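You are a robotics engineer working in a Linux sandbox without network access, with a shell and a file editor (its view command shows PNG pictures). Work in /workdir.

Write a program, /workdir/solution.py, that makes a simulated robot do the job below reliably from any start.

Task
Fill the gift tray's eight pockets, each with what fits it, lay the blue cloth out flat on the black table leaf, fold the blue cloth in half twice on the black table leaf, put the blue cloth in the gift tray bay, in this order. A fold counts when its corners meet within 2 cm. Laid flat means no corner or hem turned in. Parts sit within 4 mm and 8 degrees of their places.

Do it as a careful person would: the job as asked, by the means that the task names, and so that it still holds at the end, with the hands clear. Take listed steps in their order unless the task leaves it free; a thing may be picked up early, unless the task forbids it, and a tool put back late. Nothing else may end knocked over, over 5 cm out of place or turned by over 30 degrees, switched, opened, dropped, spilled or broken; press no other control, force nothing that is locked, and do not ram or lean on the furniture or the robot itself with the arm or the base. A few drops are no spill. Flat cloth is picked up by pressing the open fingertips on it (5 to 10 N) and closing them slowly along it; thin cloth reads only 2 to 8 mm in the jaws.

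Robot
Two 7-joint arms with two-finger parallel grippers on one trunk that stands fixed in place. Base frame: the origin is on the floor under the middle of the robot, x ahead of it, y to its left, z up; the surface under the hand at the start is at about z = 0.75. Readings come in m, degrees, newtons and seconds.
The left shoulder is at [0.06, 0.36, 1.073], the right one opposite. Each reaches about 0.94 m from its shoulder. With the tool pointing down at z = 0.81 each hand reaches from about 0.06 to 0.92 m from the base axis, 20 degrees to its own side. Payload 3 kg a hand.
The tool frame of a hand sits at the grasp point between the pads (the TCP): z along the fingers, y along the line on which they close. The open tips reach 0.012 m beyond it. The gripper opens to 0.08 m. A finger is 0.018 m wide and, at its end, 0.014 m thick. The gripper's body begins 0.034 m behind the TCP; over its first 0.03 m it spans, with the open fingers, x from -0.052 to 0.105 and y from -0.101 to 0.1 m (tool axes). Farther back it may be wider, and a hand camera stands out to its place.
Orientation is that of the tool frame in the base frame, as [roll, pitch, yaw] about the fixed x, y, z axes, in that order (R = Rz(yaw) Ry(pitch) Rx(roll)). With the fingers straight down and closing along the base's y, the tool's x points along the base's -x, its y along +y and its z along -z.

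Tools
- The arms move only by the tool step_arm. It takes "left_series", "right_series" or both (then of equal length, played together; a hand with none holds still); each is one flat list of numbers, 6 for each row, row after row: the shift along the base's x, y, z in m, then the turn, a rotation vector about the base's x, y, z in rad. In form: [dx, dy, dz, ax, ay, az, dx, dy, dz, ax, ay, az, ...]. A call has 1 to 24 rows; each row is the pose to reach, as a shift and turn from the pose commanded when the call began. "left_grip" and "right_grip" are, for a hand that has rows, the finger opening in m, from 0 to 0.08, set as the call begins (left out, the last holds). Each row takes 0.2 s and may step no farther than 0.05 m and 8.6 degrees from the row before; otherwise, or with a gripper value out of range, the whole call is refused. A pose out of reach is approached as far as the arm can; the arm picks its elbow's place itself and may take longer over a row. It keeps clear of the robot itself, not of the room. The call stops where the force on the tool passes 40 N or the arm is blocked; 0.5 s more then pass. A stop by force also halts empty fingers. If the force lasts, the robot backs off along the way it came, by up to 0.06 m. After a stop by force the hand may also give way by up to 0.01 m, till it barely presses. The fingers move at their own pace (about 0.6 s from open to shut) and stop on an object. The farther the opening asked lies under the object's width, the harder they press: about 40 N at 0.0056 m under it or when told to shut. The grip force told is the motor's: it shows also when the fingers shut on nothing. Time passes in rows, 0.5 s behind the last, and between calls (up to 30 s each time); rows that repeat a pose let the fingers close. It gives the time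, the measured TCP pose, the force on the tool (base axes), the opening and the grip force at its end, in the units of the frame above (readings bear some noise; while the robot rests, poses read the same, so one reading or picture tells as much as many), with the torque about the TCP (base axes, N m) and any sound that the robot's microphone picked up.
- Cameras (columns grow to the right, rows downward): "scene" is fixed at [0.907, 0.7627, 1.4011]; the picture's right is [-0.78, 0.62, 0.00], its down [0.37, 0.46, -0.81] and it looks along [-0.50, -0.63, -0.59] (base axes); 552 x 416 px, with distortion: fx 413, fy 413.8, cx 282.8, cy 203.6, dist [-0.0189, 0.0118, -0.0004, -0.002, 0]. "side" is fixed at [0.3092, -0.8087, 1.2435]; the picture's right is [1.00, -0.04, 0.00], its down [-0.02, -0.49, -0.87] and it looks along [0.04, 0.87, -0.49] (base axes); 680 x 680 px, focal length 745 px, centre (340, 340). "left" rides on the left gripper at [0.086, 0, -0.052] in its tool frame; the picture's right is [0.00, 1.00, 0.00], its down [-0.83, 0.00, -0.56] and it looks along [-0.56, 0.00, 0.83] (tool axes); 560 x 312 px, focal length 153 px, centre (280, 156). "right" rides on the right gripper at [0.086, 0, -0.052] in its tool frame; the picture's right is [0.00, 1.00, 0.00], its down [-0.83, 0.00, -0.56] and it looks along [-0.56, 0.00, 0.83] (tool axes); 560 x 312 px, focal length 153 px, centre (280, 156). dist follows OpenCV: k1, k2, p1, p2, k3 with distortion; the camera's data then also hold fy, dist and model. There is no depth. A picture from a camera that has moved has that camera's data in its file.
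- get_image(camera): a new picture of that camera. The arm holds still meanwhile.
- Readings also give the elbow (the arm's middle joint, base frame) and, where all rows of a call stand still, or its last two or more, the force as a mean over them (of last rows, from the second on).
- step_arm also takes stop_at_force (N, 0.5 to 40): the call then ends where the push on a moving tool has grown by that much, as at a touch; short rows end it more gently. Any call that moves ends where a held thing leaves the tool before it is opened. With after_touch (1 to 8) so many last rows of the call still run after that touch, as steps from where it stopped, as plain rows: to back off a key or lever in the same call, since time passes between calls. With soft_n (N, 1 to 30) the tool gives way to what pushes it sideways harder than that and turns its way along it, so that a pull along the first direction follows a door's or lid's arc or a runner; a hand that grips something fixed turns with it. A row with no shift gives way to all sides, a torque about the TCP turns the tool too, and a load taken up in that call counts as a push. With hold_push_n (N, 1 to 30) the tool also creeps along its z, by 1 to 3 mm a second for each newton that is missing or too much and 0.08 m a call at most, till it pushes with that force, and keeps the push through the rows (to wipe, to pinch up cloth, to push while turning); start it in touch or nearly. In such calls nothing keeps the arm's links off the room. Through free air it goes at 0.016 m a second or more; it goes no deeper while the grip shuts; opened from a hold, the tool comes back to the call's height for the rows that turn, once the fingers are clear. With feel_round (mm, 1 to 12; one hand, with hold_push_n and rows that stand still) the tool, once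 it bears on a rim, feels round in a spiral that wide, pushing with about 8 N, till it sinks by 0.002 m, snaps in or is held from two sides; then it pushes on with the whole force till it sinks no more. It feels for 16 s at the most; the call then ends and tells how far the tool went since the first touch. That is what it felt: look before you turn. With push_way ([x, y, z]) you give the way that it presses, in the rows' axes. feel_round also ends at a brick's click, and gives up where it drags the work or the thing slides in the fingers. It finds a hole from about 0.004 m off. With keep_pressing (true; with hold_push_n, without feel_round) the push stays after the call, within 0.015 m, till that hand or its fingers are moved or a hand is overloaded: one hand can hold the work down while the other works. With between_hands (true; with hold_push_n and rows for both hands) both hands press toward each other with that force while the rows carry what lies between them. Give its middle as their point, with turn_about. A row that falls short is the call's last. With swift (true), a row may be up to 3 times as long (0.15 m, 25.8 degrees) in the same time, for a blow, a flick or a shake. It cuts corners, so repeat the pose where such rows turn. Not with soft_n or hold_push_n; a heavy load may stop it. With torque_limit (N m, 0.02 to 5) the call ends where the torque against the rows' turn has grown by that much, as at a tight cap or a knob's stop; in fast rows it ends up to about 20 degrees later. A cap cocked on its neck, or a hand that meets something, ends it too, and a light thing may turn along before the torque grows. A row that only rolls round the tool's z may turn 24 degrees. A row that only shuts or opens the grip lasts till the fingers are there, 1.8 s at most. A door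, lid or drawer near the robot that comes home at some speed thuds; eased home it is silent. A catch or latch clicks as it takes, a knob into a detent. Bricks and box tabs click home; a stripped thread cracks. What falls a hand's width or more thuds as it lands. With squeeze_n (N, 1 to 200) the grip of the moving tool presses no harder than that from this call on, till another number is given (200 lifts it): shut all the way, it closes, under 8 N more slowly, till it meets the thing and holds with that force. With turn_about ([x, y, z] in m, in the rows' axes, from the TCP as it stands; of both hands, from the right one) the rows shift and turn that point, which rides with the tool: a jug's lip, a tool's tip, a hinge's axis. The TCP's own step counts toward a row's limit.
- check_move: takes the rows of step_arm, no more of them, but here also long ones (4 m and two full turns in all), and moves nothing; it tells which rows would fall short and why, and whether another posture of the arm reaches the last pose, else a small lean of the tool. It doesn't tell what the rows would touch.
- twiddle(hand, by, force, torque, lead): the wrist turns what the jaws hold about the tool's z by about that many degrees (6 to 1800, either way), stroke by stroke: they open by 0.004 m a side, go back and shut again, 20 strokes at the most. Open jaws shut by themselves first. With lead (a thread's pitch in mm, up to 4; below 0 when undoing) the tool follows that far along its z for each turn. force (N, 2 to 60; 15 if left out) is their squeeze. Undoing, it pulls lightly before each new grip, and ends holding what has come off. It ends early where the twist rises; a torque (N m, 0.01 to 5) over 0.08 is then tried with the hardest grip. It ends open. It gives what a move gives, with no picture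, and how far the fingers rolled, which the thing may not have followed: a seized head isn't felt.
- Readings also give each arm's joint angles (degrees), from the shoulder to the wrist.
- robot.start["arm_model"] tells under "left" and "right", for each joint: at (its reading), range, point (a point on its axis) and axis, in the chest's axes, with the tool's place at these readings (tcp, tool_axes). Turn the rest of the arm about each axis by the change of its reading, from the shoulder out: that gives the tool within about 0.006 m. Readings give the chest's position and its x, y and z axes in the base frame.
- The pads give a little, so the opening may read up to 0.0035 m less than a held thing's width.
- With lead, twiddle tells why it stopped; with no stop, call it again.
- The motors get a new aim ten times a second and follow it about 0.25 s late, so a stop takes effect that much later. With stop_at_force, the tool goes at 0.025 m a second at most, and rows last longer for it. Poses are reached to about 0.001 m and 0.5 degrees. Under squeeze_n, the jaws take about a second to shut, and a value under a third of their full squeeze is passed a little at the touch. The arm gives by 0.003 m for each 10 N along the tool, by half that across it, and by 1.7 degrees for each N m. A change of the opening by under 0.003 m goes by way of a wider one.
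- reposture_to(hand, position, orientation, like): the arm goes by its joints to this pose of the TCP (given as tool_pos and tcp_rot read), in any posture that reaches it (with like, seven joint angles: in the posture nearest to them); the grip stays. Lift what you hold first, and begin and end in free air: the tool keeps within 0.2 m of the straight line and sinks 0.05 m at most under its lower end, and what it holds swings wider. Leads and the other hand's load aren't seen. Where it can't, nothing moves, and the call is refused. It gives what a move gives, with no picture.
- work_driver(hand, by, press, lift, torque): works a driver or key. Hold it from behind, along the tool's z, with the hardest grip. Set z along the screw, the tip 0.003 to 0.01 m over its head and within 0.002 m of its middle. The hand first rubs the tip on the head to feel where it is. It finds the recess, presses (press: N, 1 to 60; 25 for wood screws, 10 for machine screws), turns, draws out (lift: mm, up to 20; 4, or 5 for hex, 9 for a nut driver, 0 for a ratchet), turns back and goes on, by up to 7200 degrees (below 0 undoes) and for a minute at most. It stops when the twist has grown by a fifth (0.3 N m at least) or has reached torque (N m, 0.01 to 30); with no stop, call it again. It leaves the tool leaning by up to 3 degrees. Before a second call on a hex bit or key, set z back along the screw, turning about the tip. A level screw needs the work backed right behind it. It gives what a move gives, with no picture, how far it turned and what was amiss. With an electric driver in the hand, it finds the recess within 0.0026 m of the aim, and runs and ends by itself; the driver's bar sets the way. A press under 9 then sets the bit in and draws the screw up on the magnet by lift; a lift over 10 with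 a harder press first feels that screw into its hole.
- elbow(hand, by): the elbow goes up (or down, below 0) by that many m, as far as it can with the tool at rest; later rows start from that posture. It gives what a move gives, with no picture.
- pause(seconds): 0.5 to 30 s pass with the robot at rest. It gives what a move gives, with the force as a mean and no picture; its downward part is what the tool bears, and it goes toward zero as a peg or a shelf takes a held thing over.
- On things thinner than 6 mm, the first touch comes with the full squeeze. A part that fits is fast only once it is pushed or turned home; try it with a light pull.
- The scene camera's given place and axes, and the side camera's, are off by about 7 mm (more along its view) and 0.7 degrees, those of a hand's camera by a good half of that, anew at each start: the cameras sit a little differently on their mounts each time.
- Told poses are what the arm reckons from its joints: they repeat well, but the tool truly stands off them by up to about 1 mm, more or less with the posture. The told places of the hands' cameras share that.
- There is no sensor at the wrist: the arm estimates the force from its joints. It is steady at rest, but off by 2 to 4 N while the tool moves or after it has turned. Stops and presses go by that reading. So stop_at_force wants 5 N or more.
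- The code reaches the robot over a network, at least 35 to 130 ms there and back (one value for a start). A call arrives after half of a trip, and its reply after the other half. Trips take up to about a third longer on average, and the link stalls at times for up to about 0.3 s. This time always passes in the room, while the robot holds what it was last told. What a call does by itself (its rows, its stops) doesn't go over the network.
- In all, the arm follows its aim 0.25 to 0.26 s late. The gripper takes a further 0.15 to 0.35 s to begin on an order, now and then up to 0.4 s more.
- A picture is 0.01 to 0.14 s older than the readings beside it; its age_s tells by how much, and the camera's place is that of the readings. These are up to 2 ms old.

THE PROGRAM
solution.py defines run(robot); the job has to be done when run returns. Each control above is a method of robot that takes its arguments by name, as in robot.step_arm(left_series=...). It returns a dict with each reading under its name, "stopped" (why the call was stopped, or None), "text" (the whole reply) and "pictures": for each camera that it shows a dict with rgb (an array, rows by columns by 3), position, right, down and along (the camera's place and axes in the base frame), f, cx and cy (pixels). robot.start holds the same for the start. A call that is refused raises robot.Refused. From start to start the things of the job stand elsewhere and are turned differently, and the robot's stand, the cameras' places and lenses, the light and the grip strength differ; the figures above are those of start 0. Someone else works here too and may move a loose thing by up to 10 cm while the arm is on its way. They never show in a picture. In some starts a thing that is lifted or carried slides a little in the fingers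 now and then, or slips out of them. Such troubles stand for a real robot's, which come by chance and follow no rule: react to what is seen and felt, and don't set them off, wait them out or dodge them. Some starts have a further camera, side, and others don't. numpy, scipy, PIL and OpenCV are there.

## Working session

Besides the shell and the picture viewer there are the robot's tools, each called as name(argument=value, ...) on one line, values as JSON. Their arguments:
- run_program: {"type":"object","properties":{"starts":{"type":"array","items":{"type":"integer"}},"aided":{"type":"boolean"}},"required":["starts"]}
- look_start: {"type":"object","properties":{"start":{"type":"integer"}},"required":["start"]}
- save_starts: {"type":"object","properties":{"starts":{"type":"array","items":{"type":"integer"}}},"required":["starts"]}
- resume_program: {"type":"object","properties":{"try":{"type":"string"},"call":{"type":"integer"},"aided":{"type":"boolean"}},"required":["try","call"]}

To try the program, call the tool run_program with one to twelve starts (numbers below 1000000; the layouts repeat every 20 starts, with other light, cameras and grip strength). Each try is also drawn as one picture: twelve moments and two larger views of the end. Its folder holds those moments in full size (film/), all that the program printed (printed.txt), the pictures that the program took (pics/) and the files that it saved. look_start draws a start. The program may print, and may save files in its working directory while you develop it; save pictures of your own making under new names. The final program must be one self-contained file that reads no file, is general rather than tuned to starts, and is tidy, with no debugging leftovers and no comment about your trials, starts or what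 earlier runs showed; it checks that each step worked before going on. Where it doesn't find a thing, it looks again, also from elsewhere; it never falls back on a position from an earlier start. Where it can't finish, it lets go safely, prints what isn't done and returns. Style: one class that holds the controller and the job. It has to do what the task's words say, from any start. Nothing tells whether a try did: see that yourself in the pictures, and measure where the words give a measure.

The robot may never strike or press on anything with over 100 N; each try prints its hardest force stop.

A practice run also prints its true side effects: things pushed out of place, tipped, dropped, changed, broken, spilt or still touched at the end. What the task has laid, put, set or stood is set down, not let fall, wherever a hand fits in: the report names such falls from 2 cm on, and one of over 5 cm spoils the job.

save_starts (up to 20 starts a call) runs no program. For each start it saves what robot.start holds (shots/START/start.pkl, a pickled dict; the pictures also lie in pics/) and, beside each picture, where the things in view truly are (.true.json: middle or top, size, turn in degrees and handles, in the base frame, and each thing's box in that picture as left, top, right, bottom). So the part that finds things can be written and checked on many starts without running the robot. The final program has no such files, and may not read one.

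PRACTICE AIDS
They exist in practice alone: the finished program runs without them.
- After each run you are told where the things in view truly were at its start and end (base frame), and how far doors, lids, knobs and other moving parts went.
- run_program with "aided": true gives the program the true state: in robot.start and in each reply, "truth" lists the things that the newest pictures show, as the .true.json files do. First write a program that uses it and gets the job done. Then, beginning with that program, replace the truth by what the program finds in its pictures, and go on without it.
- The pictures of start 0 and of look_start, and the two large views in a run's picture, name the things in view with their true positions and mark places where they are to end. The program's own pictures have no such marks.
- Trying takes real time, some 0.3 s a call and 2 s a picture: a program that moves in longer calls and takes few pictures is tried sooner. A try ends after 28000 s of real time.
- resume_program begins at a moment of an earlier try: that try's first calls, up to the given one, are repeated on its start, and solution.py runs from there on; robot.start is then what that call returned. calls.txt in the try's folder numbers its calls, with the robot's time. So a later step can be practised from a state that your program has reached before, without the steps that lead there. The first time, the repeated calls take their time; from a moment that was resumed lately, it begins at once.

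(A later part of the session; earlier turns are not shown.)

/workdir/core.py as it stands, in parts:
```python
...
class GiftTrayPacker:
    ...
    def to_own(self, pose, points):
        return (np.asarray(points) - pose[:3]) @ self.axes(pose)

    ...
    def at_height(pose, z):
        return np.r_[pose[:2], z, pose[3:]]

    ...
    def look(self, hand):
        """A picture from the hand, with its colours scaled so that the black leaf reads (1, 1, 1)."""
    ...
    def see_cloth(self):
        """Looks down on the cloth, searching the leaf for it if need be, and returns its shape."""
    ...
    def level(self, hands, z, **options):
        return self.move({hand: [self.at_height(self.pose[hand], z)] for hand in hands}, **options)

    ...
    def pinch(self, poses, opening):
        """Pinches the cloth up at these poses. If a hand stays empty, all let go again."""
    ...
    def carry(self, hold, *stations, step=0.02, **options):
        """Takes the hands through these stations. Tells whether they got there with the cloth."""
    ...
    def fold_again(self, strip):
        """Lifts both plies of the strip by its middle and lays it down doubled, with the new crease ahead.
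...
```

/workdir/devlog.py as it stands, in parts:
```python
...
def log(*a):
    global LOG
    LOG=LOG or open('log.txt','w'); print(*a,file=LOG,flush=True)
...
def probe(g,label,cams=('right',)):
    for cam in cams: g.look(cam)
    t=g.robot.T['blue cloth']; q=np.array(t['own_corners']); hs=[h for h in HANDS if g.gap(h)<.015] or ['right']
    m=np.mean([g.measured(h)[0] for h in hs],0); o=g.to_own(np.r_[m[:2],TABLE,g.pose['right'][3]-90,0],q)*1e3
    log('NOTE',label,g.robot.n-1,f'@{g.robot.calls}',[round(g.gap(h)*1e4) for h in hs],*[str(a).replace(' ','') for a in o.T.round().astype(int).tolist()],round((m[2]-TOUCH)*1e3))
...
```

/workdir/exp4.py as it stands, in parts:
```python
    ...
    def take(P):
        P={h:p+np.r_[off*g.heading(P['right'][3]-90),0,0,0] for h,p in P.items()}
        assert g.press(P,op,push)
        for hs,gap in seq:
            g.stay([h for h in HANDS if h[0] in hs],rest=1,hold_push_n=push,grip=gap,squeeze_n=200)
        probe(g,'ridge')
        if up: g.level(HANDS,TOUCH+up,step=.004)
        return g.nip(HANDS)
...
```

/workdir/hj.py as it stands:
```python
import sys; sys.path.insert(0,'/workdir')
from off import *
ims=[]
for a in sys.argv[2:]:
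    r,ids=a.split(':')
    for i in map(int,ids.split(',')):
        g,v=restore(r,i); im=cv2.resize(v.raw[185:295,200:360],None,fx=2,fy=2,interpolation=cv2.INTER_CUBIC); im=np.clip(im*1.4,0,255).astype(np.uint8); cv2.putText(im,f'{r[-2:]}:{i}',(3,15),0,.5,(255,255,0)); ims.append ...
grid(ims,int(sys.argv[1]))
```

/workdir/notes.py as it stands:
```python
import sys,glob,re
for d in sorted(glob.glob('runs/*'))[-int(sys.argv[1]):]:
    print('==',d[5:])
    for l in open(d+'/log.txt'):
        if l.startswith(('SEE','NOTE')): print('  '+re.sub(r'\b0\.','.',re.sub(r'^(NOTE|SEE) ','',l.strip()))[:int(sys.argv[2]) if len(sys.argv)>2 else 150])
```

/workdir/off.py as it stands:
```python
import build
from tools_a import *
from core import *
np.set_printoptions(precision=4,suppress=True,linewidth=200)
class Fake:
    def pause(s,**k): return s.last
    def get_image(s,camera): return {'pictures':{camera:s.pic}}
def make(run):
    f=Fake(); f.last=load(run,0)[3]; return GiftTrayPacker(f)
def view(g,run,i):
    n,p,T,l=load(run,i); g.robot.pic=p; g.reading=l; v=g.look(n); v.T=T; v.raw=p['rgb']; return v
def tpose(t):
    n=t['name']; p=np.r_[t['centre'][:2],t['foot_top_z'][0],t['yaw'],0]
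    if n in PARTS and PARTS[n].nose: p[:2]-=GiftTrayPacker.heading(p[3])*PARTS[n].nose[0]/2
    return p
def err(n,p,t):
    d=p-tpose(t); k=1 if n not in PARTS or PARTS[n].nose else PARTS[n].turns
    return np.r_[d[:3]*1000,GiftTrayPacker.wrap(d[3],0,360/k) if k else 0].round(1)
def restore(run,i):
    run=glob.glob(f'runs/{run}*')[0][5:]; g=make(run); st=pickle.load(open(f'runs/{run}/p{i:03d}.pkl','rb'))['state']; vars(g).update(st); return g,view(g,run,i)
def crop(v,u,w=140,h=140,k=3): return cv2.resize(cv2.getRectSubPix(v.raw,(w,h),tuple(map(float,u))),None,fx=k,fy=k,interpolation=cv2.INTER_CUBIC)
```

View /workdir/tmp/a.png

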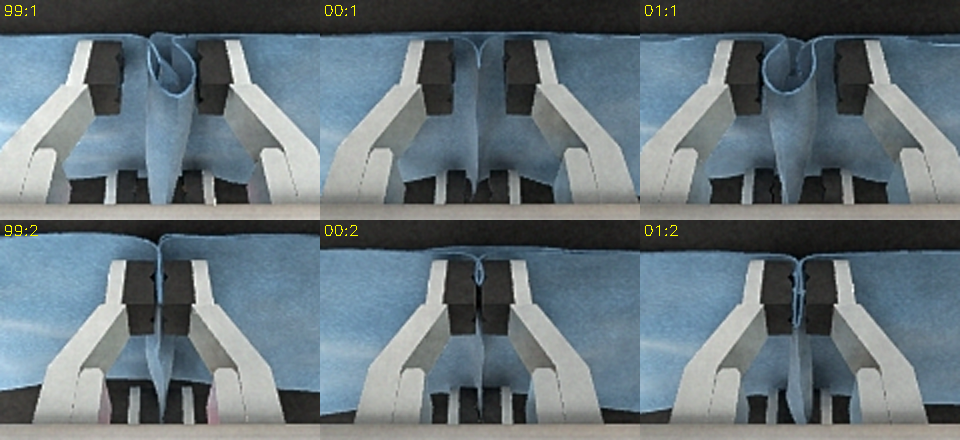

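```bash
cd /workdir; cat >> exp4.py <<'E'
def legs(g,label):
    g.look('right'); q=np.array(g.robot.T['blue cloth']['own_corners']); o=g.to_own(np.r_[g.pose['right'][:2],TABLE,g.pose['right'][3]-90,0],q)*1e3
    log('NOTE',label,g.robot.n-1,[round(g.gap(h)*1e4) for h in HANDS],*[str(a).replace(' ','') for a in o.T[:2].round().astype(int).tolist()])
def f3(g,take):
    ld=g.land
    def land(h):
        legs(g,'pinched'); x,y,z,b=h.station; h.station[2]=g.pose['right'][2]; g.carry(h,(x,y,TOUCH+.15,b),step=.015,rest=2); probe(g,'hang'); return ld(h)
    g.take_middle,g.land=lambda P:take(g,P),land
    g.fold_again(g.see_cloth()); g.see_cloth()
def tent(g,P,op=.035,ups=((0,0),(.012,0),(.025,0),(.025,-15),(.01,0)),z=.005):
    g.pinch({'left':P['left']},op); g.go('right',g.at_height(P['right'],TOUCH+.012),grip=.07)
    for u,l in ups:
        g.go('left',g.at_height(P['left'],TOUCH+.002+u)+[0,0,0,0,l],step=.005,rest=1); legs(g,f'up{u}')
    g.level(['right'],TOUCH+z,step=.004); return g.nip(['right'])
E
cat > tmp/queue.txt <<'E'
098_start122 f3(g,tent)
E
```

```text
(no output)
```

resume_program(try="098_start122", call=445, aided=true)

```text
start 122: the program ran to its end; ended at 884 s after 42 calls; force stops 0; side effects: none; picture: runs/102_start122/film.png
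truly, at the start (base frame, m): gift tray middle [0.501, -0.394, 0.758], turned -176.0 degrees; cleaner bottle middle [0.571, 0.392, 0.763], turned 175.0 degrees; mini driver middle [0.433, 0.393, 0.758], turned 110.0 degrees; lens brush middle [0.416, 0.202, 0.759], turned 98.0 degrees; gel pot middle [0.563, 0.184, 0.761], turned 15.0 degrees; pad pot middle [0.623, 0.299, 0.76], turned -106.0 degrees; screw vial middle [0.623, 0.068, 0.763], turned 162.0 degrees; hook box middle [0.526, 0.094, 0.759], turned 95.0 degrees; wax cube middle [0.553, 0.301, 0.761], turned 93.0 degrees; blue cloth middle [0.475, -0.06, 0.765], its own corners [[0.442, 0.041, 0.751], [0.433, -0.061, 0.752], [0.502, -0.201, 0.751], [0.554, -0.002, 0.751]], 36% lying open; black table leaf top [0.518, 0.0, 0.75], turned -90.0 degrees; gift tray bay top [0.504, -0.452, 0.753], turned -176.0 degrees; box near end wall middle [0.746, 0.166, 0.806], turned to 3.0 degrees (shut 0.0, open 90.0); corner tab middle [0.741, 0.119, 0.807], turned to 5.0 degrees (shut 0.0, open 90.0); box near end wall middle [0.745, 0.164, 0.803], turned to 0.0 degrees (shut 0.0, open 90.0); corner tab middle [0.741, 0.117, 0.804], turned to 0.0 degrees (shut 0.0, open 90.0)
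truly, at the end (base frame, m): gift tray middle [0.502, -0.392, 0.758], turned -176.0 degrees; cleaner bottle middle [0.534, -0.315, 0.767], turned -176.0 degrees; mini driver middle [0.542, -0.353, 0.762], turned -177.0 degrees; lens brush middle [0.449, -0.359, 0.763], turned -176.0 degrees; gel pot middle [0.436, -0.317, 0.765], turned -85.0 degrees; pad pot middle [0.471, -0.279, 0.764], turned -113.0 degrees; screw vial middle [0.427, -0.276, 0.767], turned 155.0 degrees; hook box middle [0.558, -0.272, 0.763], turned -177.0 degrees; wax cube middle [0.513, -0.276, 0.765], turned 94.0 degrees; blue cloth middle [0.512, -0.05, 0.754], its own corners [[0.451, -0.107, 0.752], [0.451, -0.108, 0.754], [0.464, -0.112, 0.755], [0.45, -0.102, 0.751]], 26% lying open; black table leaf top [0.518, 0.0, 0.75], turned -90.0 degrees; gift tray bay top [0.506, -0.451, 0.753], turned -176.0 degrees; left temple arm middle [0.75, -0.159, 0.779], turned to -0.0 degrees (shut 85.0, open 0.0); corner tab middle [0.741, 0.119, 0.807], turned to 5.0 degrees (shut 0.0, open 90.0); corner tab middle [0.741, 0.117, 0.804], turned to 0.0 degrees (shut 0.0, open 90.0); box near end wall middle [0.746, 0.166, 0.806], turned to 3.0 degrees (shut 0.0, open 90.0)
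truly, parts that move: box near end wall turns from 0 (shut) to 90 (open) degrees: 3 at the start, 3 to 3 on the way, 3 at the end; corner tab turns from 0 (shut) to 90 (open) degrees: 5 at the start, 0 to 5 on the way, 5 at the end; box near end wall turns from 0 (shut) to 90 (open) degrees: 0 at the start, 0 to 0 on the way, 0 at the end; corner tab turns from 0 (shut) to 90 (open) degrees: 0 at the start, 0 to 0 on the way, 0 at the end; box near end wall turns from 0 (shut) to 90 (open) degrees: 3 at the start, 0 to 3 on the way, 3 at the end; left temple arm turns from 85 (shut) to 0 (open) degrees: -0 at the start, -0 to -0 on the way, -0 at the end; right temple arm turns from 88 (shut) to 0 (open) degrees: 0 at the start, 0 to 0 on the way, 0 at the end
```

```bash
cd /workdir; python3 notes.py 1; python3 hj.py 3 102:1,2,3,4,5,6
```

```text
== 102_start122
  098_start122 f3(g,tent)
  0 STRIP @4 .52 .51 [127,252] .98 z9 s [-58,-61,-62,-59] t [123,122,-123,-122] z [1,4,1,1]
  fold_again
  up0 1 [23, 700] [-120,-120,122,121] [9,6,6,8]
  up0.012 2 [23, 700] [-119,-119,122,120] [9,6,6,8]
  up0.025 3 [23, 700] [-114,-115,118,116] [10,8,8,9]
  up0.025 4 [23, 700] [-113,-114,116,114] [10,8,8,10]
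  up0.01 5 [23, 700] [-117,-117,120,118] [10,8,8,10]
  pinched 6 [23, 26] [-111,-110,112,111] [1,-1,-2,1]
  hang 7 @28 [23, 26] [-1,-3,14,7] [-54,-53,-60,-53] [37,41,42,37] 149
  9 SQUARE @42 .26 a163 [129,130] .97 z18 s [-3,-3,10,-4] t [0,-1,-5,5] z [2,4,5,1] MAX 18
```

View /workdir/tmp/a.png

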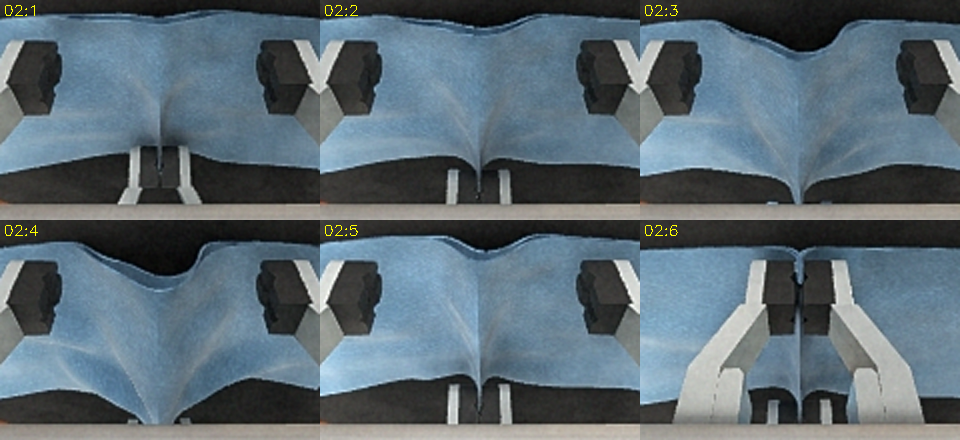

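```bash
cd /workdir && wc -l src/*.py && cat src/h_cloth.py
```

```text
   88 src/a_head.py
   55 src/b_geom.py
  115 src/c_move.py
  215 src/d_see.py
  145 src/e_find.py
  294 src/f_parts.py
  111 src/g_cloth_see.py
  441 src/h_cloth.py
   28 src/z_run.py
 1492 total
    # ------------------------------------------------------------------ holding the cloth

    def level(self, hands, z, **options):
        return self.move({hand: [self.at_height(self.pose[hand], z)] for hand in hands}, **options)

    def stay(self, hands, **options):
        return self.move({hand: [self.pose[hand]] for hand in hands}, **options)

    def press(self, poses, opening, push):
        """Sets the fingertips on the cloth at these poses and presses them down."""
        if not self.travel({hand: self.at_height(pose, TOUCH + 0.05) for hand, pose in poses.items()}, grip=opening):
            return False
        self.level(poses, TOUCH + 0.006, step=0.005, stop_at_force=10)
        for _ in range(3):
            self.stay(poses, rest=3, hold_push_n=push)
            if all(abs(self.reading[hand + "_force"][2] - push) < 3 for hand in poses):
                break
        return all(np.linalg.norm((self.pose[hand] - pose)[:3]) < 0.02 for hand, pose in poses.items())

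    def pinch(self, poses, opening):
        """Pinches the cloth up at these poses. If a hand stays empty, all let go again."""
        if self.press(poses, opening, 7):
            self.stay(poses, rest=1, hold_push_n=7, grip=0, squeeze_n=7.5)
            self.stay(poses, rest=1, hold_push_n=4, grip=0, squeeze_n=30)
            if self.has_cloth(poses):
                return True
            self.smooth_out(poses, opening)
        self.level(poses, TRAVEL, step=0.02)
        return False

    def has_cloth(self, hands):
        return all(0.0007 < self.gap(hand) < 0.014 for hand in hands)

    def let_go(self, hands):
        """Eases the fingers apart, and opens them wider once their tips are off the cloth."""
        self.stay(hands, grip=0.016)
        self.move({hand: [self.pose[hand] + HOVER / 4] for hand in hands}, grip=0.045, rest=2)
        self.level(hands, TRAVEL, step=0.02)
        return True

    def press_crease(self, hold):
        """Lets go of a crease, tips it over ahead with the finger behind it, and presses it flat."""
        self.stay(hold.hands, grip=0.02)
        start, ahead = hold.station, self.heading(hold.station[3] - 90)
        self.carry(hold, *(np.r_[start[:2] + far * ahead, TOUCH + z, start[3]] for far, z in ((0.02, 0.013), (0.03, 0.006))), step=0.008)
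        self.stay(hold.hands, rest=3, hold_push_n=7)
        self.level(hold.hands, TRAVEL, step=0.02)
        return True

    def smooth_out(self, hands, opening=0.042, draw=0.0):
        """Lets go by opening the fingers while they press, which undoes the pleat, and draws the cloth ahead."""
        self.stay(hands, rest=2, hold_push_n=5)
        self.stay(hands, rest=1, hold_push_n=5, grip=opening)
        if draw:
            self.move({hand: [self.pose[hand] + [draw, 0, 0, 0, 0]] for hand in hands}, step=0.006, hold_push_n=5)
        self.level(hands, TRAVEL, step=0.02)
        return True

    def abreast(self, hold, station):
        """The poses of the holding hands, back to back about a station (x, y, z, bearing from right to left)."""
        bearing = station[3]
        return {hand: np.r_[station[:2] + SIDE[hand] * hold.span / 2 * self.heading(bearing), station[2],
                            (bearing - 180, hold.lean) if hand == "left" else (bearing, 0)] for hand in hold.hands}

    def carry(self, hold, *stations, step=0.02, **options):
        """Takes the hands through these stations. Tells whether they got there with the cloth."""
        way = []
        for station in stations:
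            turns = int(abs(station[3] - hold.station[3]) / 7) + 2
            way += [self.abreast(hold, at) for at in np.linspace(hold.station, station, turns)[1:]]
            hold.station = np.array(station, float)
        if self.move({hand: [poses[hand] for poses in way] for hand in hold.hands}, step=step, **options):
            return self.has_cloth(hold.hands)
        hold.station[:3] = np.mean([self.pose[hand][:3] for hand in hold.hands], 0)
        return False

    def lift(self, hold):
        x, y, z, bearing = hold.station
        return self.carry(hold, (x, y, max(z, TOUCH + hold.hang - 0.02), bearing), step=0.015)

    def slope(self, hold, end, bearing):
        """The stations of a landing that begins gently, so that the hanging cloth comes to trail behind the hands."""
        steps = ((0.22, hold.hang + 0.035), (0.21, hold.hang + 0.012), (0.13, hold.hang - 0.01), (0.09, hold.hang - 0.03),
                 (0.03, SKIM), (0, hold.low))
        return [np.r_[end - back * self.heading(bearing - 90), TOUCH + z, bearing] for back, z in steps]

    def swing_down(self, hold, *slopes):
        """Lifts the cloth and lands it along the first of these slopes that the arms can follow at ease."""
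        stations = min(slopes, key=lambda slope: round(max(self.strain(hand, pose) for station in slope
                                                           for hand, pose in self.abreast(hold, station).items()), 1))
        self.lift(hold)
        self.carry(hold, self.at_height(hold.station, stations[0][2] + 0.03), stations[0] + [0, 0, 0.03, 0], rest=4)
        return self.has_cloth(hold.hands) and self.carry(hold, *stations)

    def draw_on(self, hold, end):
        """Lowers the hanging cloth in front of the leaf and draws it on over the edge, which irons it."""
        edge, shoulder, skim = self.leaf[0] - LEAF[0] / 2, self.shoulder("left"), TOUCH + SKIM
        x = edge - np.clip((edge - STAND) / 4, 0.02, 0.035)
        y = min(end[1], shoulder[1] - 0.11 + hold.lean / 500 - np.sqrt(max(0, 0.27 ** 2 - (x - shoulder[0]) ** 2)))
        z = skim + 0.05 * (x < STAND + 0.05)
        if not (self.lift(hold) and self.carry(hold, (x, y, TOUCH + hold.hang + 0.03, 90), rest=2)):
            return False
        if self.carry(hold, (x, y, z, 90), (edge, y, z, 90), (edge + 0.045, (y + end[1]) / 2, skim, 90), (*end, skim, 90)):
            return True
        for hand in HANDS:
            self.reading = self.robot.elbow(hand=hand, by=0.15)
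        return self.has_cloth(HANDS) and self.carry(hold, (edge + 0.1, end[1], skim, 90), (*end, skim, 90))

    def put_back(self):
        """Sets the cloth down on the leaf if a hand still holds it."""
        hands = [hand for hand in HANDS if self.has_cloth([hand])]
        if not hands:
            return
        self.cloth_at = self.spot
        self.level(HANDS, TABLE + 0.37, step=0.03)
        back = self.spot[0] - np.mean([self.pose[hand][0] for hand in hands])
        self.move({hand: [self.pose[hand] + [back, 0, 0, 0, 0]] for hand in HANDS}, step=0.03)
        hand = hands[-1]
        self.stay(set(HANDS) - {hand}, grip=0.04)
        self.make_room(hand)
        way = [np.r_[self.spot + [0, 0.07 + y * SIDE[hand]], z, -45 * SIDE[hand], 0]
               for y, z in ((-0.17, TABLE + 0.37), (-0.17, TABLE + 0.33), (0.15, TOUCH + SKIM), (0.18, TOUCH + 0.006))]
        if self.go(hand, *way, step=0.025) or self.pose[hand][0] > self.leaf[0] - 0.1:
            self.go(hand, self.at_height(self.pose[hand], TOUCH + 0.006), stop_at_force=10)
            self.smooth_out([hand])

    # ------------------------------------------------------------------ laying the cloth flat

    def choose_hem(self, cloth, ironed):
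        """The two tips that most likely end one hem, for the left and the right hand. A side that is ironed lies best."""
        choices = []
        for right, left in permutations(cloth.tips, 2):
            length = (left.index - right.index) % len(cloth.outline) * 0.001
            chord = left.place - right.place
            span = chord + CORNER_INSET * (self.heading(left.inward) - self.heading(right.inward))
            cost = min(right.doubt, 4) + min(left.doubt, 4) + self.chance.uniform(0, 0.8)
            cost += np.interp(length, (0.26, 0.3, 0.5), (0, 2.5, 6))
            cost += np.interp(np.linalg.norm(chord), (0.27, 0.31), (0, 6))
            cost += np.interp(np.linalg.norm(span), (0.08, 0.11, 0.125, 0.17), (12, 8, 1.5, 0))
            cost -= sum(8 * ((left.place + right.place) / 2 - cloth.middle) @ self.heading(side) for side in ironed[:1])
            choices.append((cost, left, right))
        return min(choices, key=lambda choice: choice[0])[1:]

    def slide(self, cloth, *way):
        """Presses on the cloth and takes it along a way of (place of its middle, turn). Returns its shape afterward."""
        depth = 0.001 * ndimage.distance_transform_edt(cloth.mask) - np.linalg.norm(cloth.spots - cloth.middle, axis=2) / 2
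        pivot = cloth.spots.reshape(-1, 2)[depth.argmax()]
        hand = "left" if pivot[1] > 0.12 and self.strain("left", np.r_[pivot, TRAVEL, -45, 0]) < 0.3 else "right"
        turn = way[-1][1]
        yaw = self.wrap(-turn, self.bearing(self.spot - self.shoulder(hand)[:2]) - 45 * SIDE[hand] - turn / 2, 180)
        self.make_room(hand)
        if self.press({hand: np.r_[pivot, TOUCH, yaw, 0]}, np.clip(max(cloth.size[0] - 0.09, 2 * depth.max() - 0.06), 0.03, 0.08), 6):
            self.go(hand, *(np.r_[self.to_base(np.r_[place, self.pose[hand][2], to, 0], np.r_[pivot - cloth.middle, 0]), yaw + to, 0]
                            for place, to in way), step=0.01, hold_push_n=7)
        self.level([hand], TRAVEL, step=0.02)
        self.cloth_at = self.pose[hand][:2]
        return self.see_cloth()

    def arrange(self, cloth, tips):
        """Turns and slides the cloth till the two tips lie abreast on the far side of the work spot. Returns them, or None."""
        goal = self.spot + [CLOTH / 2 - 0.025, 0]
        for _ in range(4):
            left, right = (tip.place for tip in tips)
            turn, middle = self.wrap(90 - self.bearing(left - right)), (left + right) / 2
            if abs(turn) < 25 and np.linalg.norm(middle - goal) < 0.08 and max(left[0], right[0]) < goal[0] + 0.035:
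                return tips
            turned = self.axes(np.r_[0, 0, 0, turn, 0])[:2, :2]
            way = [(self.spot + CLEAR, 0), (self.spot + CLEAR, turn)] if abs(turn) > 25 else []
            before, cloth = cloth, self.slide(cloth, *way, (goal - turned @ (middle - cloth.middle), turn))
            tips = [self.find_tip(cloth, cloth.middle + turned @ (tip.place - before.middle), tip.inward + turn) for tip in tips]
        return None

    def stroke(self, right, left, *ways):
        """Presses on the flat cloth at two places and takes them through each (middle, turn, more span) together."""
        hold = Record(hands=HANDS, span=np.linalg.norm(left - right), lean=0)
        span, bearing = hold.span, self.bearing(left - right)
        if self.press(self.abreast(hold, np.r_[(left + right) / 2, TOUCH, bearing]), 0.02, 5):
            way = []
            for middle, turn, more in ways:
                hold.span = span + more
                way.append(self.abreast(hold, np.r_[middle, TOUCH, bearing + turn]))
            self.move({hand: [self.at_height(poses[hand], self.pose[hand][2]) for poses in way] for hand in HANDS},
                      step=0.015 if len(way) > 1 else 0.004, hold_push_n=5)
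        self.level(HANDS, TRAVEL, step=0.02)
        self.cloth_at = ways[-1][0]
        return self.see_cloth()

    def quarter_turn(self, cloth, turn):
        """Turns the spread cloth by about 90 degrees either way, with a hand near each end of a diagonal."""
        start = self.wrap(cloth.yaw + 45, 90 - turn / 2, 90)
        reach = 0.11 * self.heading(np.clip(start, 40, 140))
        return self.stroke(cloth.middle - reach, cloth.middle + reach, *((self.spot + CLEAR, to, 0) for to in np.linspace(0, turn, 14)))

    def iron(self, cloth):
        """Slides the near side of the cloth out over the leaf's edge and back, which draws it flat."""
        turn = self.wrap(-cloth.yaw, 0, 90)
        out = np.array([self.leaf[0] - LEAF[0] / 2 + 0.035, self.spot[1]])
        return self.slide(cloth, (self.spot, turn), (out, turn), (out, turn), (out, turn), (self.spot + [0.01, 0], turn))

    def take_hem(self, cloth, tips, opening):
        """Pinches both tips, deeper and wider each time that a hand stays empty. Returns the hold, or None."""
        for deeper, wider in ((0, 0), (0.008, 0.008), (0, 0.024)):
            tips = self.arrange(cloth, tips)
            if not tips:
                break
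            left, right = (tip.place + (CORNER_INSET + deeper) * self.heading(tip.inward) for tip in tips)
            station = np.r_[(left + right) / 2, TOUCH, min(self.bearing(left - right), 110)]
            hold = Record(hands=HANDS, span=max(np.linalg.norm(left - right), 0.135), lean=0, hang=CLOTH, station=station)
            if self.pinch(self.line_up(hold, opening), opening + wider):
                return hold
            cloth = self.see_cloth()
            tips = [self.find_tip(cloth, tip.place, tip.inward) for tip in tips]
        return None

    def drape(self, cloth, tips, opening):
        """Lifts the cloth by two tips, draws it taut between them and lays it out on the work spot.
        Opposite corners, which stay slack, are no use."""
        hold = self.take_hem(cloth, tips, opening)
        if not (hold and self.lift(hold) and self.carry(hold, np.r_[self.spot, hold.station[2] + 0.04, 90])):
            return False
        hold.span = CLOTH
        slack = self.carry(hold, hold.station, step=0.004, stop_at_force=6)
        if slack and max(tip.doubt for tip in tips) < 3:
            return False
        hold.span = self.pose["left"][1] - self.pose["right"][1] - 0.008
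        end, self.cloth_at = self.spot + [0.085, 0], self.spot
        if not self.draw_on(hold, end):
            return False
        self.level(HANDS, TOUCH + 0.002, step=0.006)
        return self.smooth_out(HANDS, draw=0.02)

    def worst_side(self, cloth, ironed):
        """The way that the side of a nearly flat cloth faces where the most is missing, sparing those ironed already."""
        gaps = cloth.spots[~cloth.mask & (self.outside(cloth.spots, cloth.centre, cloth.size, cloth.yaw) < 0)] - cloth.centre
        missing = {}
        for side, size in zip(cloth.yaw + np.arange(0, 360, 90), np.tile(cloth.size, 2)):
            area = (gaps @ self.heading(side) > size / 2 - 0.04).sum() * 1e-6 + max(0, CLOTH + 0.003 - size) * CLOTH / 2
            missing[side] = area / 4 ** sum(abs(self.wrap(side - done)) < 45 for done in ironed)
        return max(missing, key=missing.get)

    def lay_flat(self):
        """Drapes the cloth by one hem after another, then irons what is still turned in. Returns its shape.
        Cloth that stays doubled is pinched narrowly, which takes the top ply alone."""
        cloth, ironed, stalled = self.see_cloth(), [], 0
        for _ in range(ROUNDS):
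            if self.is_flat(cloth):
                return cloth
            if len(ironed) < 4 and self.is_spread(cloth):
                turn = self.wrap(180 - self.worst_side(cloth, ironed))
                for _ in range(round(abs(turn) / 90)):
                    cloth = self.quarter_turn(cloth, 90 * np.sign(turn))
                ironed = [side + turn for side in ironed] + [180]
                if self.is_spread(cloth):
                    cloth = self.iron(cloth)
            else:
                area = cloth.area
                if not self.drape(cloth, self.choose_hem(cloth, ironed), 0.028 if stalled % 3 else 0.04):
                    self.put_back()
                cloth, ironed = self.see_cloth(), [180]
                stalled = stalled + 1 if cloth.area < min(1.1 * area, 0.6 * CLOTH ** 2) else 0
        raise RuntimeError("the cloth does not lie flat")

    # ------------------------------------------------------------------ folding and packing the cloth

    def line_up(self, hold, opening):
        """Returns the poses for a pinch at the hold's station. Hands that come close line up apart and close in above it."""
        above = self.at_height(hold.station, TRAVEL)
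        if hold.span < 0.18:
            self.travel(self.abreast(Record(**{**vars(hold), "span": 0.24}), above), grip=opening)
            self.move({hand: [pose] for hand, pose in self.abreast(hold, above).items()}, step=0.015)
        return self.abreast(hold, hold.station)

    def raise_ridge(self, hand, pose):
        """Pushes both plies up into a ridge, and lifts the fingertips just off them."""
        if not self.press({hand: pose}, 0.042, 7):
            return False
        self.stay([hand], rest=1, hold_push_n=7, grip=0.024, squeeze_n=200)
        return self.level([hand], TOUCH + 0.004 + 0.0012 * (hand == "left"), step=0.003)

    def nip(self, hands):
        """Shuts the fingers gently, then firmly. Tells whether they hold a clean pleat."""
        for squeeze in (7.5, 30):
            self.stay(hands, grip=0, squeeze_n=squeeze)
        return self.has_cloth(hands)

    def take_middle(self, poses):
        return all(self.raise_ridge(hand, poses[hand]) and self.nip([hand]) for hand in HANDS)

    def corner_tips(self, cloth):
        return np.array([self.find_tip(cloth, place, self.bearing(cloth.middle - place)).place for place in self.corners(cloth, 0)])

    def stretch(self, cloth):
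        """Strokes the flat cloth out along its shorter diagonal till it lies smooth and square. Returns its shape."""
        for _ in range(4):
            corners = self.corner_tips(cloth)
            right, left = min(corners[[0, 2]], corners[[3, 1]], key=lambda ends: np.linalg.norm(ends[1] - ends[0]))
            length = np.linalg.norm(left - right)
            if length > DIAGONAL - 0.0015 or not self.is_flat(cloth):
                break
            inset = 0.045 * (left - right) / length
            cloth = self.stroke(right + inset, left - inset, ((left + right) / 2, 0, DIAGONAL + 0.002 - length))
        return cloth

    def fold_once(self, cloth):
        """Lifts the flat cloth by its middle line and lays it down doubled, aslant for the next fold."""
        corners = self.corner_tips(cloth)
        bearing = self.bearing((-1, 1, 1, -1) @ corners)
        hold = Record(hands=HANDS, span=CLOTH - 0.045, lean=0, hang=0.11, low=0.012, station=np.r_[corners.mean(0), TOUCH, bearing])
        slopes = [self.slope(hold, self.spot + [0.03, y], 135) for y in (0.08, 0.06, 0.04, 0.02)]
        return self.pinch(self.abreast(hold, hold.station), 0.033) and self.swing_down(hold, *slopes) and self.press_crease(hold)

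    def fold_again(self, strip):
        """Lifts both plies of the strip by its middle and lays it down doubled, with the new crease ahead.
        The closed edge is pinched first, which lifts the lower ply for the hand at the hems."""
        corners = self.corners(strip, -45)
        bearing = self.bearing(corners[0] - corners[3]) + 90
        middle = corners[::3].mean(0) + 0.06 * self.heading(bearing)
        hold = Record(hands=HANDS, span=0.102, lean=-16, hang=0.11, low=0.008, station=np.r_[middle, TOUCH, bearing])
        done = self.take_middle(self.line_up(hold, 0.04)) and self.land(hold) and self.let_go(HANDS)
        if not any(self.has_cloth([hand]) for hand in HANDS):
            self.level(HANDS, TRAVEL)
            hold.span = 0.24
            self.carry(hold, self.at_height(hold.station, TRAVEL))
        return done

    def land(self, hold):
        end = np.array([max(self.spot[0] + 0.06, STAND + 0.27), self.spot[1] - 0.05])
        return self.swing_down(hold, self.slope(hold, end, 90))

    def fold(self):
        """Lays the cloth flat and folds it twice, afresh if a fold comes out crooked. Returns its shape."""
        for _ in range(5):
            cloth = self.stretch(self.lay_flat())
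            for step, was, wanted in ((self.fold_once, self.is_flat, self.is_strip), (self.fold_again, self.is_strip, self.is_square)):
                for _ in range(3):
                    if was(cloth):
                        if not step(cloth):
                            self.put_back()
                        cloth = self.see_cloth()
                if not wanted(cloth):
                    break
            else:
                return cloth
        raise RuntimeError("the folds came out crooked")

    def take_folded(self, cloth, apex):
        """Slides the folded cloth up to the tray and grips the corner where its creases meet, which now points that way.
        The fingertips sweep in from both sides just over the leaf, so that the plies keep their places."""
        middle, way, rim = self.way_in()
        start = middle + (rim - 0.11) * self.heading(way) - 0.06 * self.heading(way + 90)
        start[0] = max(start[0], self.leaf[0] - 0.085)
        apex = self.wrap(cloth.yaw + 45, apex, 90)
        cloth = self.slide(cloth, (cloth.middle, 0), (start, way + 18 - apex))
        corner = self.corners(cloth, way - 27)[1]
        apex = self.bearing(corner - cloth.middle)
        if self.travel({"right": np.r_[corner - APEX_INSET * self.heading(apex), TOUCH + 0.015, apex, 0]}, grip=0.06):
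            self.level(["right"], TOUCH + 0.001, step=0.005, stop_at_force=10)
            self.level(["right"], TOUCH - 0.005, step=0.0005, stop_at_force=5)
            self.level(["right"], self.measured("right")[0][2] + 0.0006)
            if self.nip(["right"]):
                return True
        return not self.let_go(["right"])

    def way_in(self):
        """The bay's middle, the bearing of the way to it from the work spot, and where that way crosses the tray's rim."""
        middle, way = self.to_base(self.tray, (0, BAY_Y, 0))[:2], self.wrap(self.tray[3], -90, 90)
        return middle, way, ((self.tray_corners() - middle) @ self.heading(way)).min()

    def tow(self):
        """Draws the folded cloth by its corner over the rim and into the bay. It never hangs, so no ply drops out."""
        middle, way, rim = self.way_in()
        high, end = 0.035 if rim > -0.12 else 0.05, CLOTH / 4 - APEX_INSET / np.sqrt(2)
        poses = [self.at_height(self.pose["right"], TOUCH + high)]
        for far, aside, z, turn in ((0, -0.025, high, 32), (end - 0.01, end - 0.04, high - 0.015, 45), (end, end, TRAY_FLOOR + 0.004, 45)):
            spot = middle + far * self.heading(way) + aside * self.heading(way + 90)
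            poses.append(np.r_[self.in_reach("right", spot, 0.29), TOUCH + z, way + turn, 0])
        return all(self.lower("right", pose, step=0.012) and self.has_cloth(["right"]) for pose in poses)

    def tray_corners(self):
        return self.to_base(self.tray, self.box(*np.outer(TRAY / 2, (-1, 1)), (0,)))[:, :2]

    def choose_spot(self):
        """The spot on the leaf for the work on the cloth: before the robot, and clear of the tray."""
        self.spot = self.cloth_at = np.array([self.leaf[0] - 0.02, max(0, self.tray_corners()[:, 1].max() + CLOTH / 2 + 0.04)])

    def see_bay(self):
        """Looks down on the tray. Returns spots round the bay, and how bright blue they are."""
        self.make_room("right")
        for _ in range(3):
            self.travel({"right": self.lookout("right", self.to_base(self.tray, (0, BAY_Y / 2, 0)), 0.24)}, grip=0.08, rest=1)
            view = self.look("right")
            pose = self.spot_tray(view, self.tray)
            if pose is not None and self.fit_tray([view], pose, reaches=(2,))[1] > 0.5:
                self.tray = pose
                spots = self.grid(self.way_in()[0], (0.36, 0.5), 0.001)
                blue = view.rgb[..., 1] * (self.likeness(view, CLOTH_COLOUR) + self.likeness(view, TRAY_COLOUR) > 0.5)
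                return spots, self.chart(view, blue, spots, TABLE + TRAY_FLOOR + 0.004)
            self.find_tray()
        raise RuntimeError("the gift tray's bay was not found")

    def settle_in_bay(self, bare):
        """Slides the cloth in if it lies over the bay's rim. Tells whether it lies in the bay with its folds intact;
        if it does not, it is taken back to the work spot."""
        for tries_left in (2, 1, 0):
            spots, shades = self.see_bay()
            middle = self.way_in()[0]
            covered = self.blob(shades > 1.3 * bare, self.outside(spots, self.tray, TRAY, self.tray[3]) < 0)
            if covered.sum() < 4000:
                return False
            cloth = self.trace(covered, spots)
            inside = np.mean(self.outside(spots[covered], middle, BAY, self.tray[3]) < 0.003)
            if inside > 0.99 and self.is_square(cloth):
                return True
            start = self.hand_pose("right", np.r_[self.in_reach("right", cloth.middle, 0.28), TOUCH + 0.012], 0)
            if not (tries_left and 0.6 < inside <= 0.99):
                break
            if self.press({"right": start}, 0.04, 5):
                self.go("right", self.pose["right"] + np.r_[middle - cloth.middle, 0, self.wrap(self.tray[3] - cloth.yaw, 0, 90), 0],
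                        step=0.005, hold_push_n=5)
            self.level(["right"], TRAVEL)
        any(self.pinch({"right": start}, opening) for opening in (0.04, 0.05, 0.06))
        self.put_back()
        return False

    def pack_cloth(self):
        """Folds the cloth and lays it in the bay, afresh if it comes undone on the way."""
        self.choose_spot()
        spots, shades = self.see_bay()
        bare, cloth = np.median(shades[self.outside(spots, self.way_in()[0], BAY, self.tray[3]) < -0.01]), None
        for _ in range(6):
            if cloth is None or not self.is_square(cloth):
                cloth, apex = self.fold(), 45
            if self.take_folded(cloth, apex):
                self.tow()
                self.let_go(["right"])
            self.cloth_at, apex = self.pose["right"][:2] + [0, 0.07], self.pose["right"][3]
            if self.settle_in_bay(bare):
                return
            cloth = self.see_cloth()
        raise RuntimeError("the cloth could not be laid in the bay")
```

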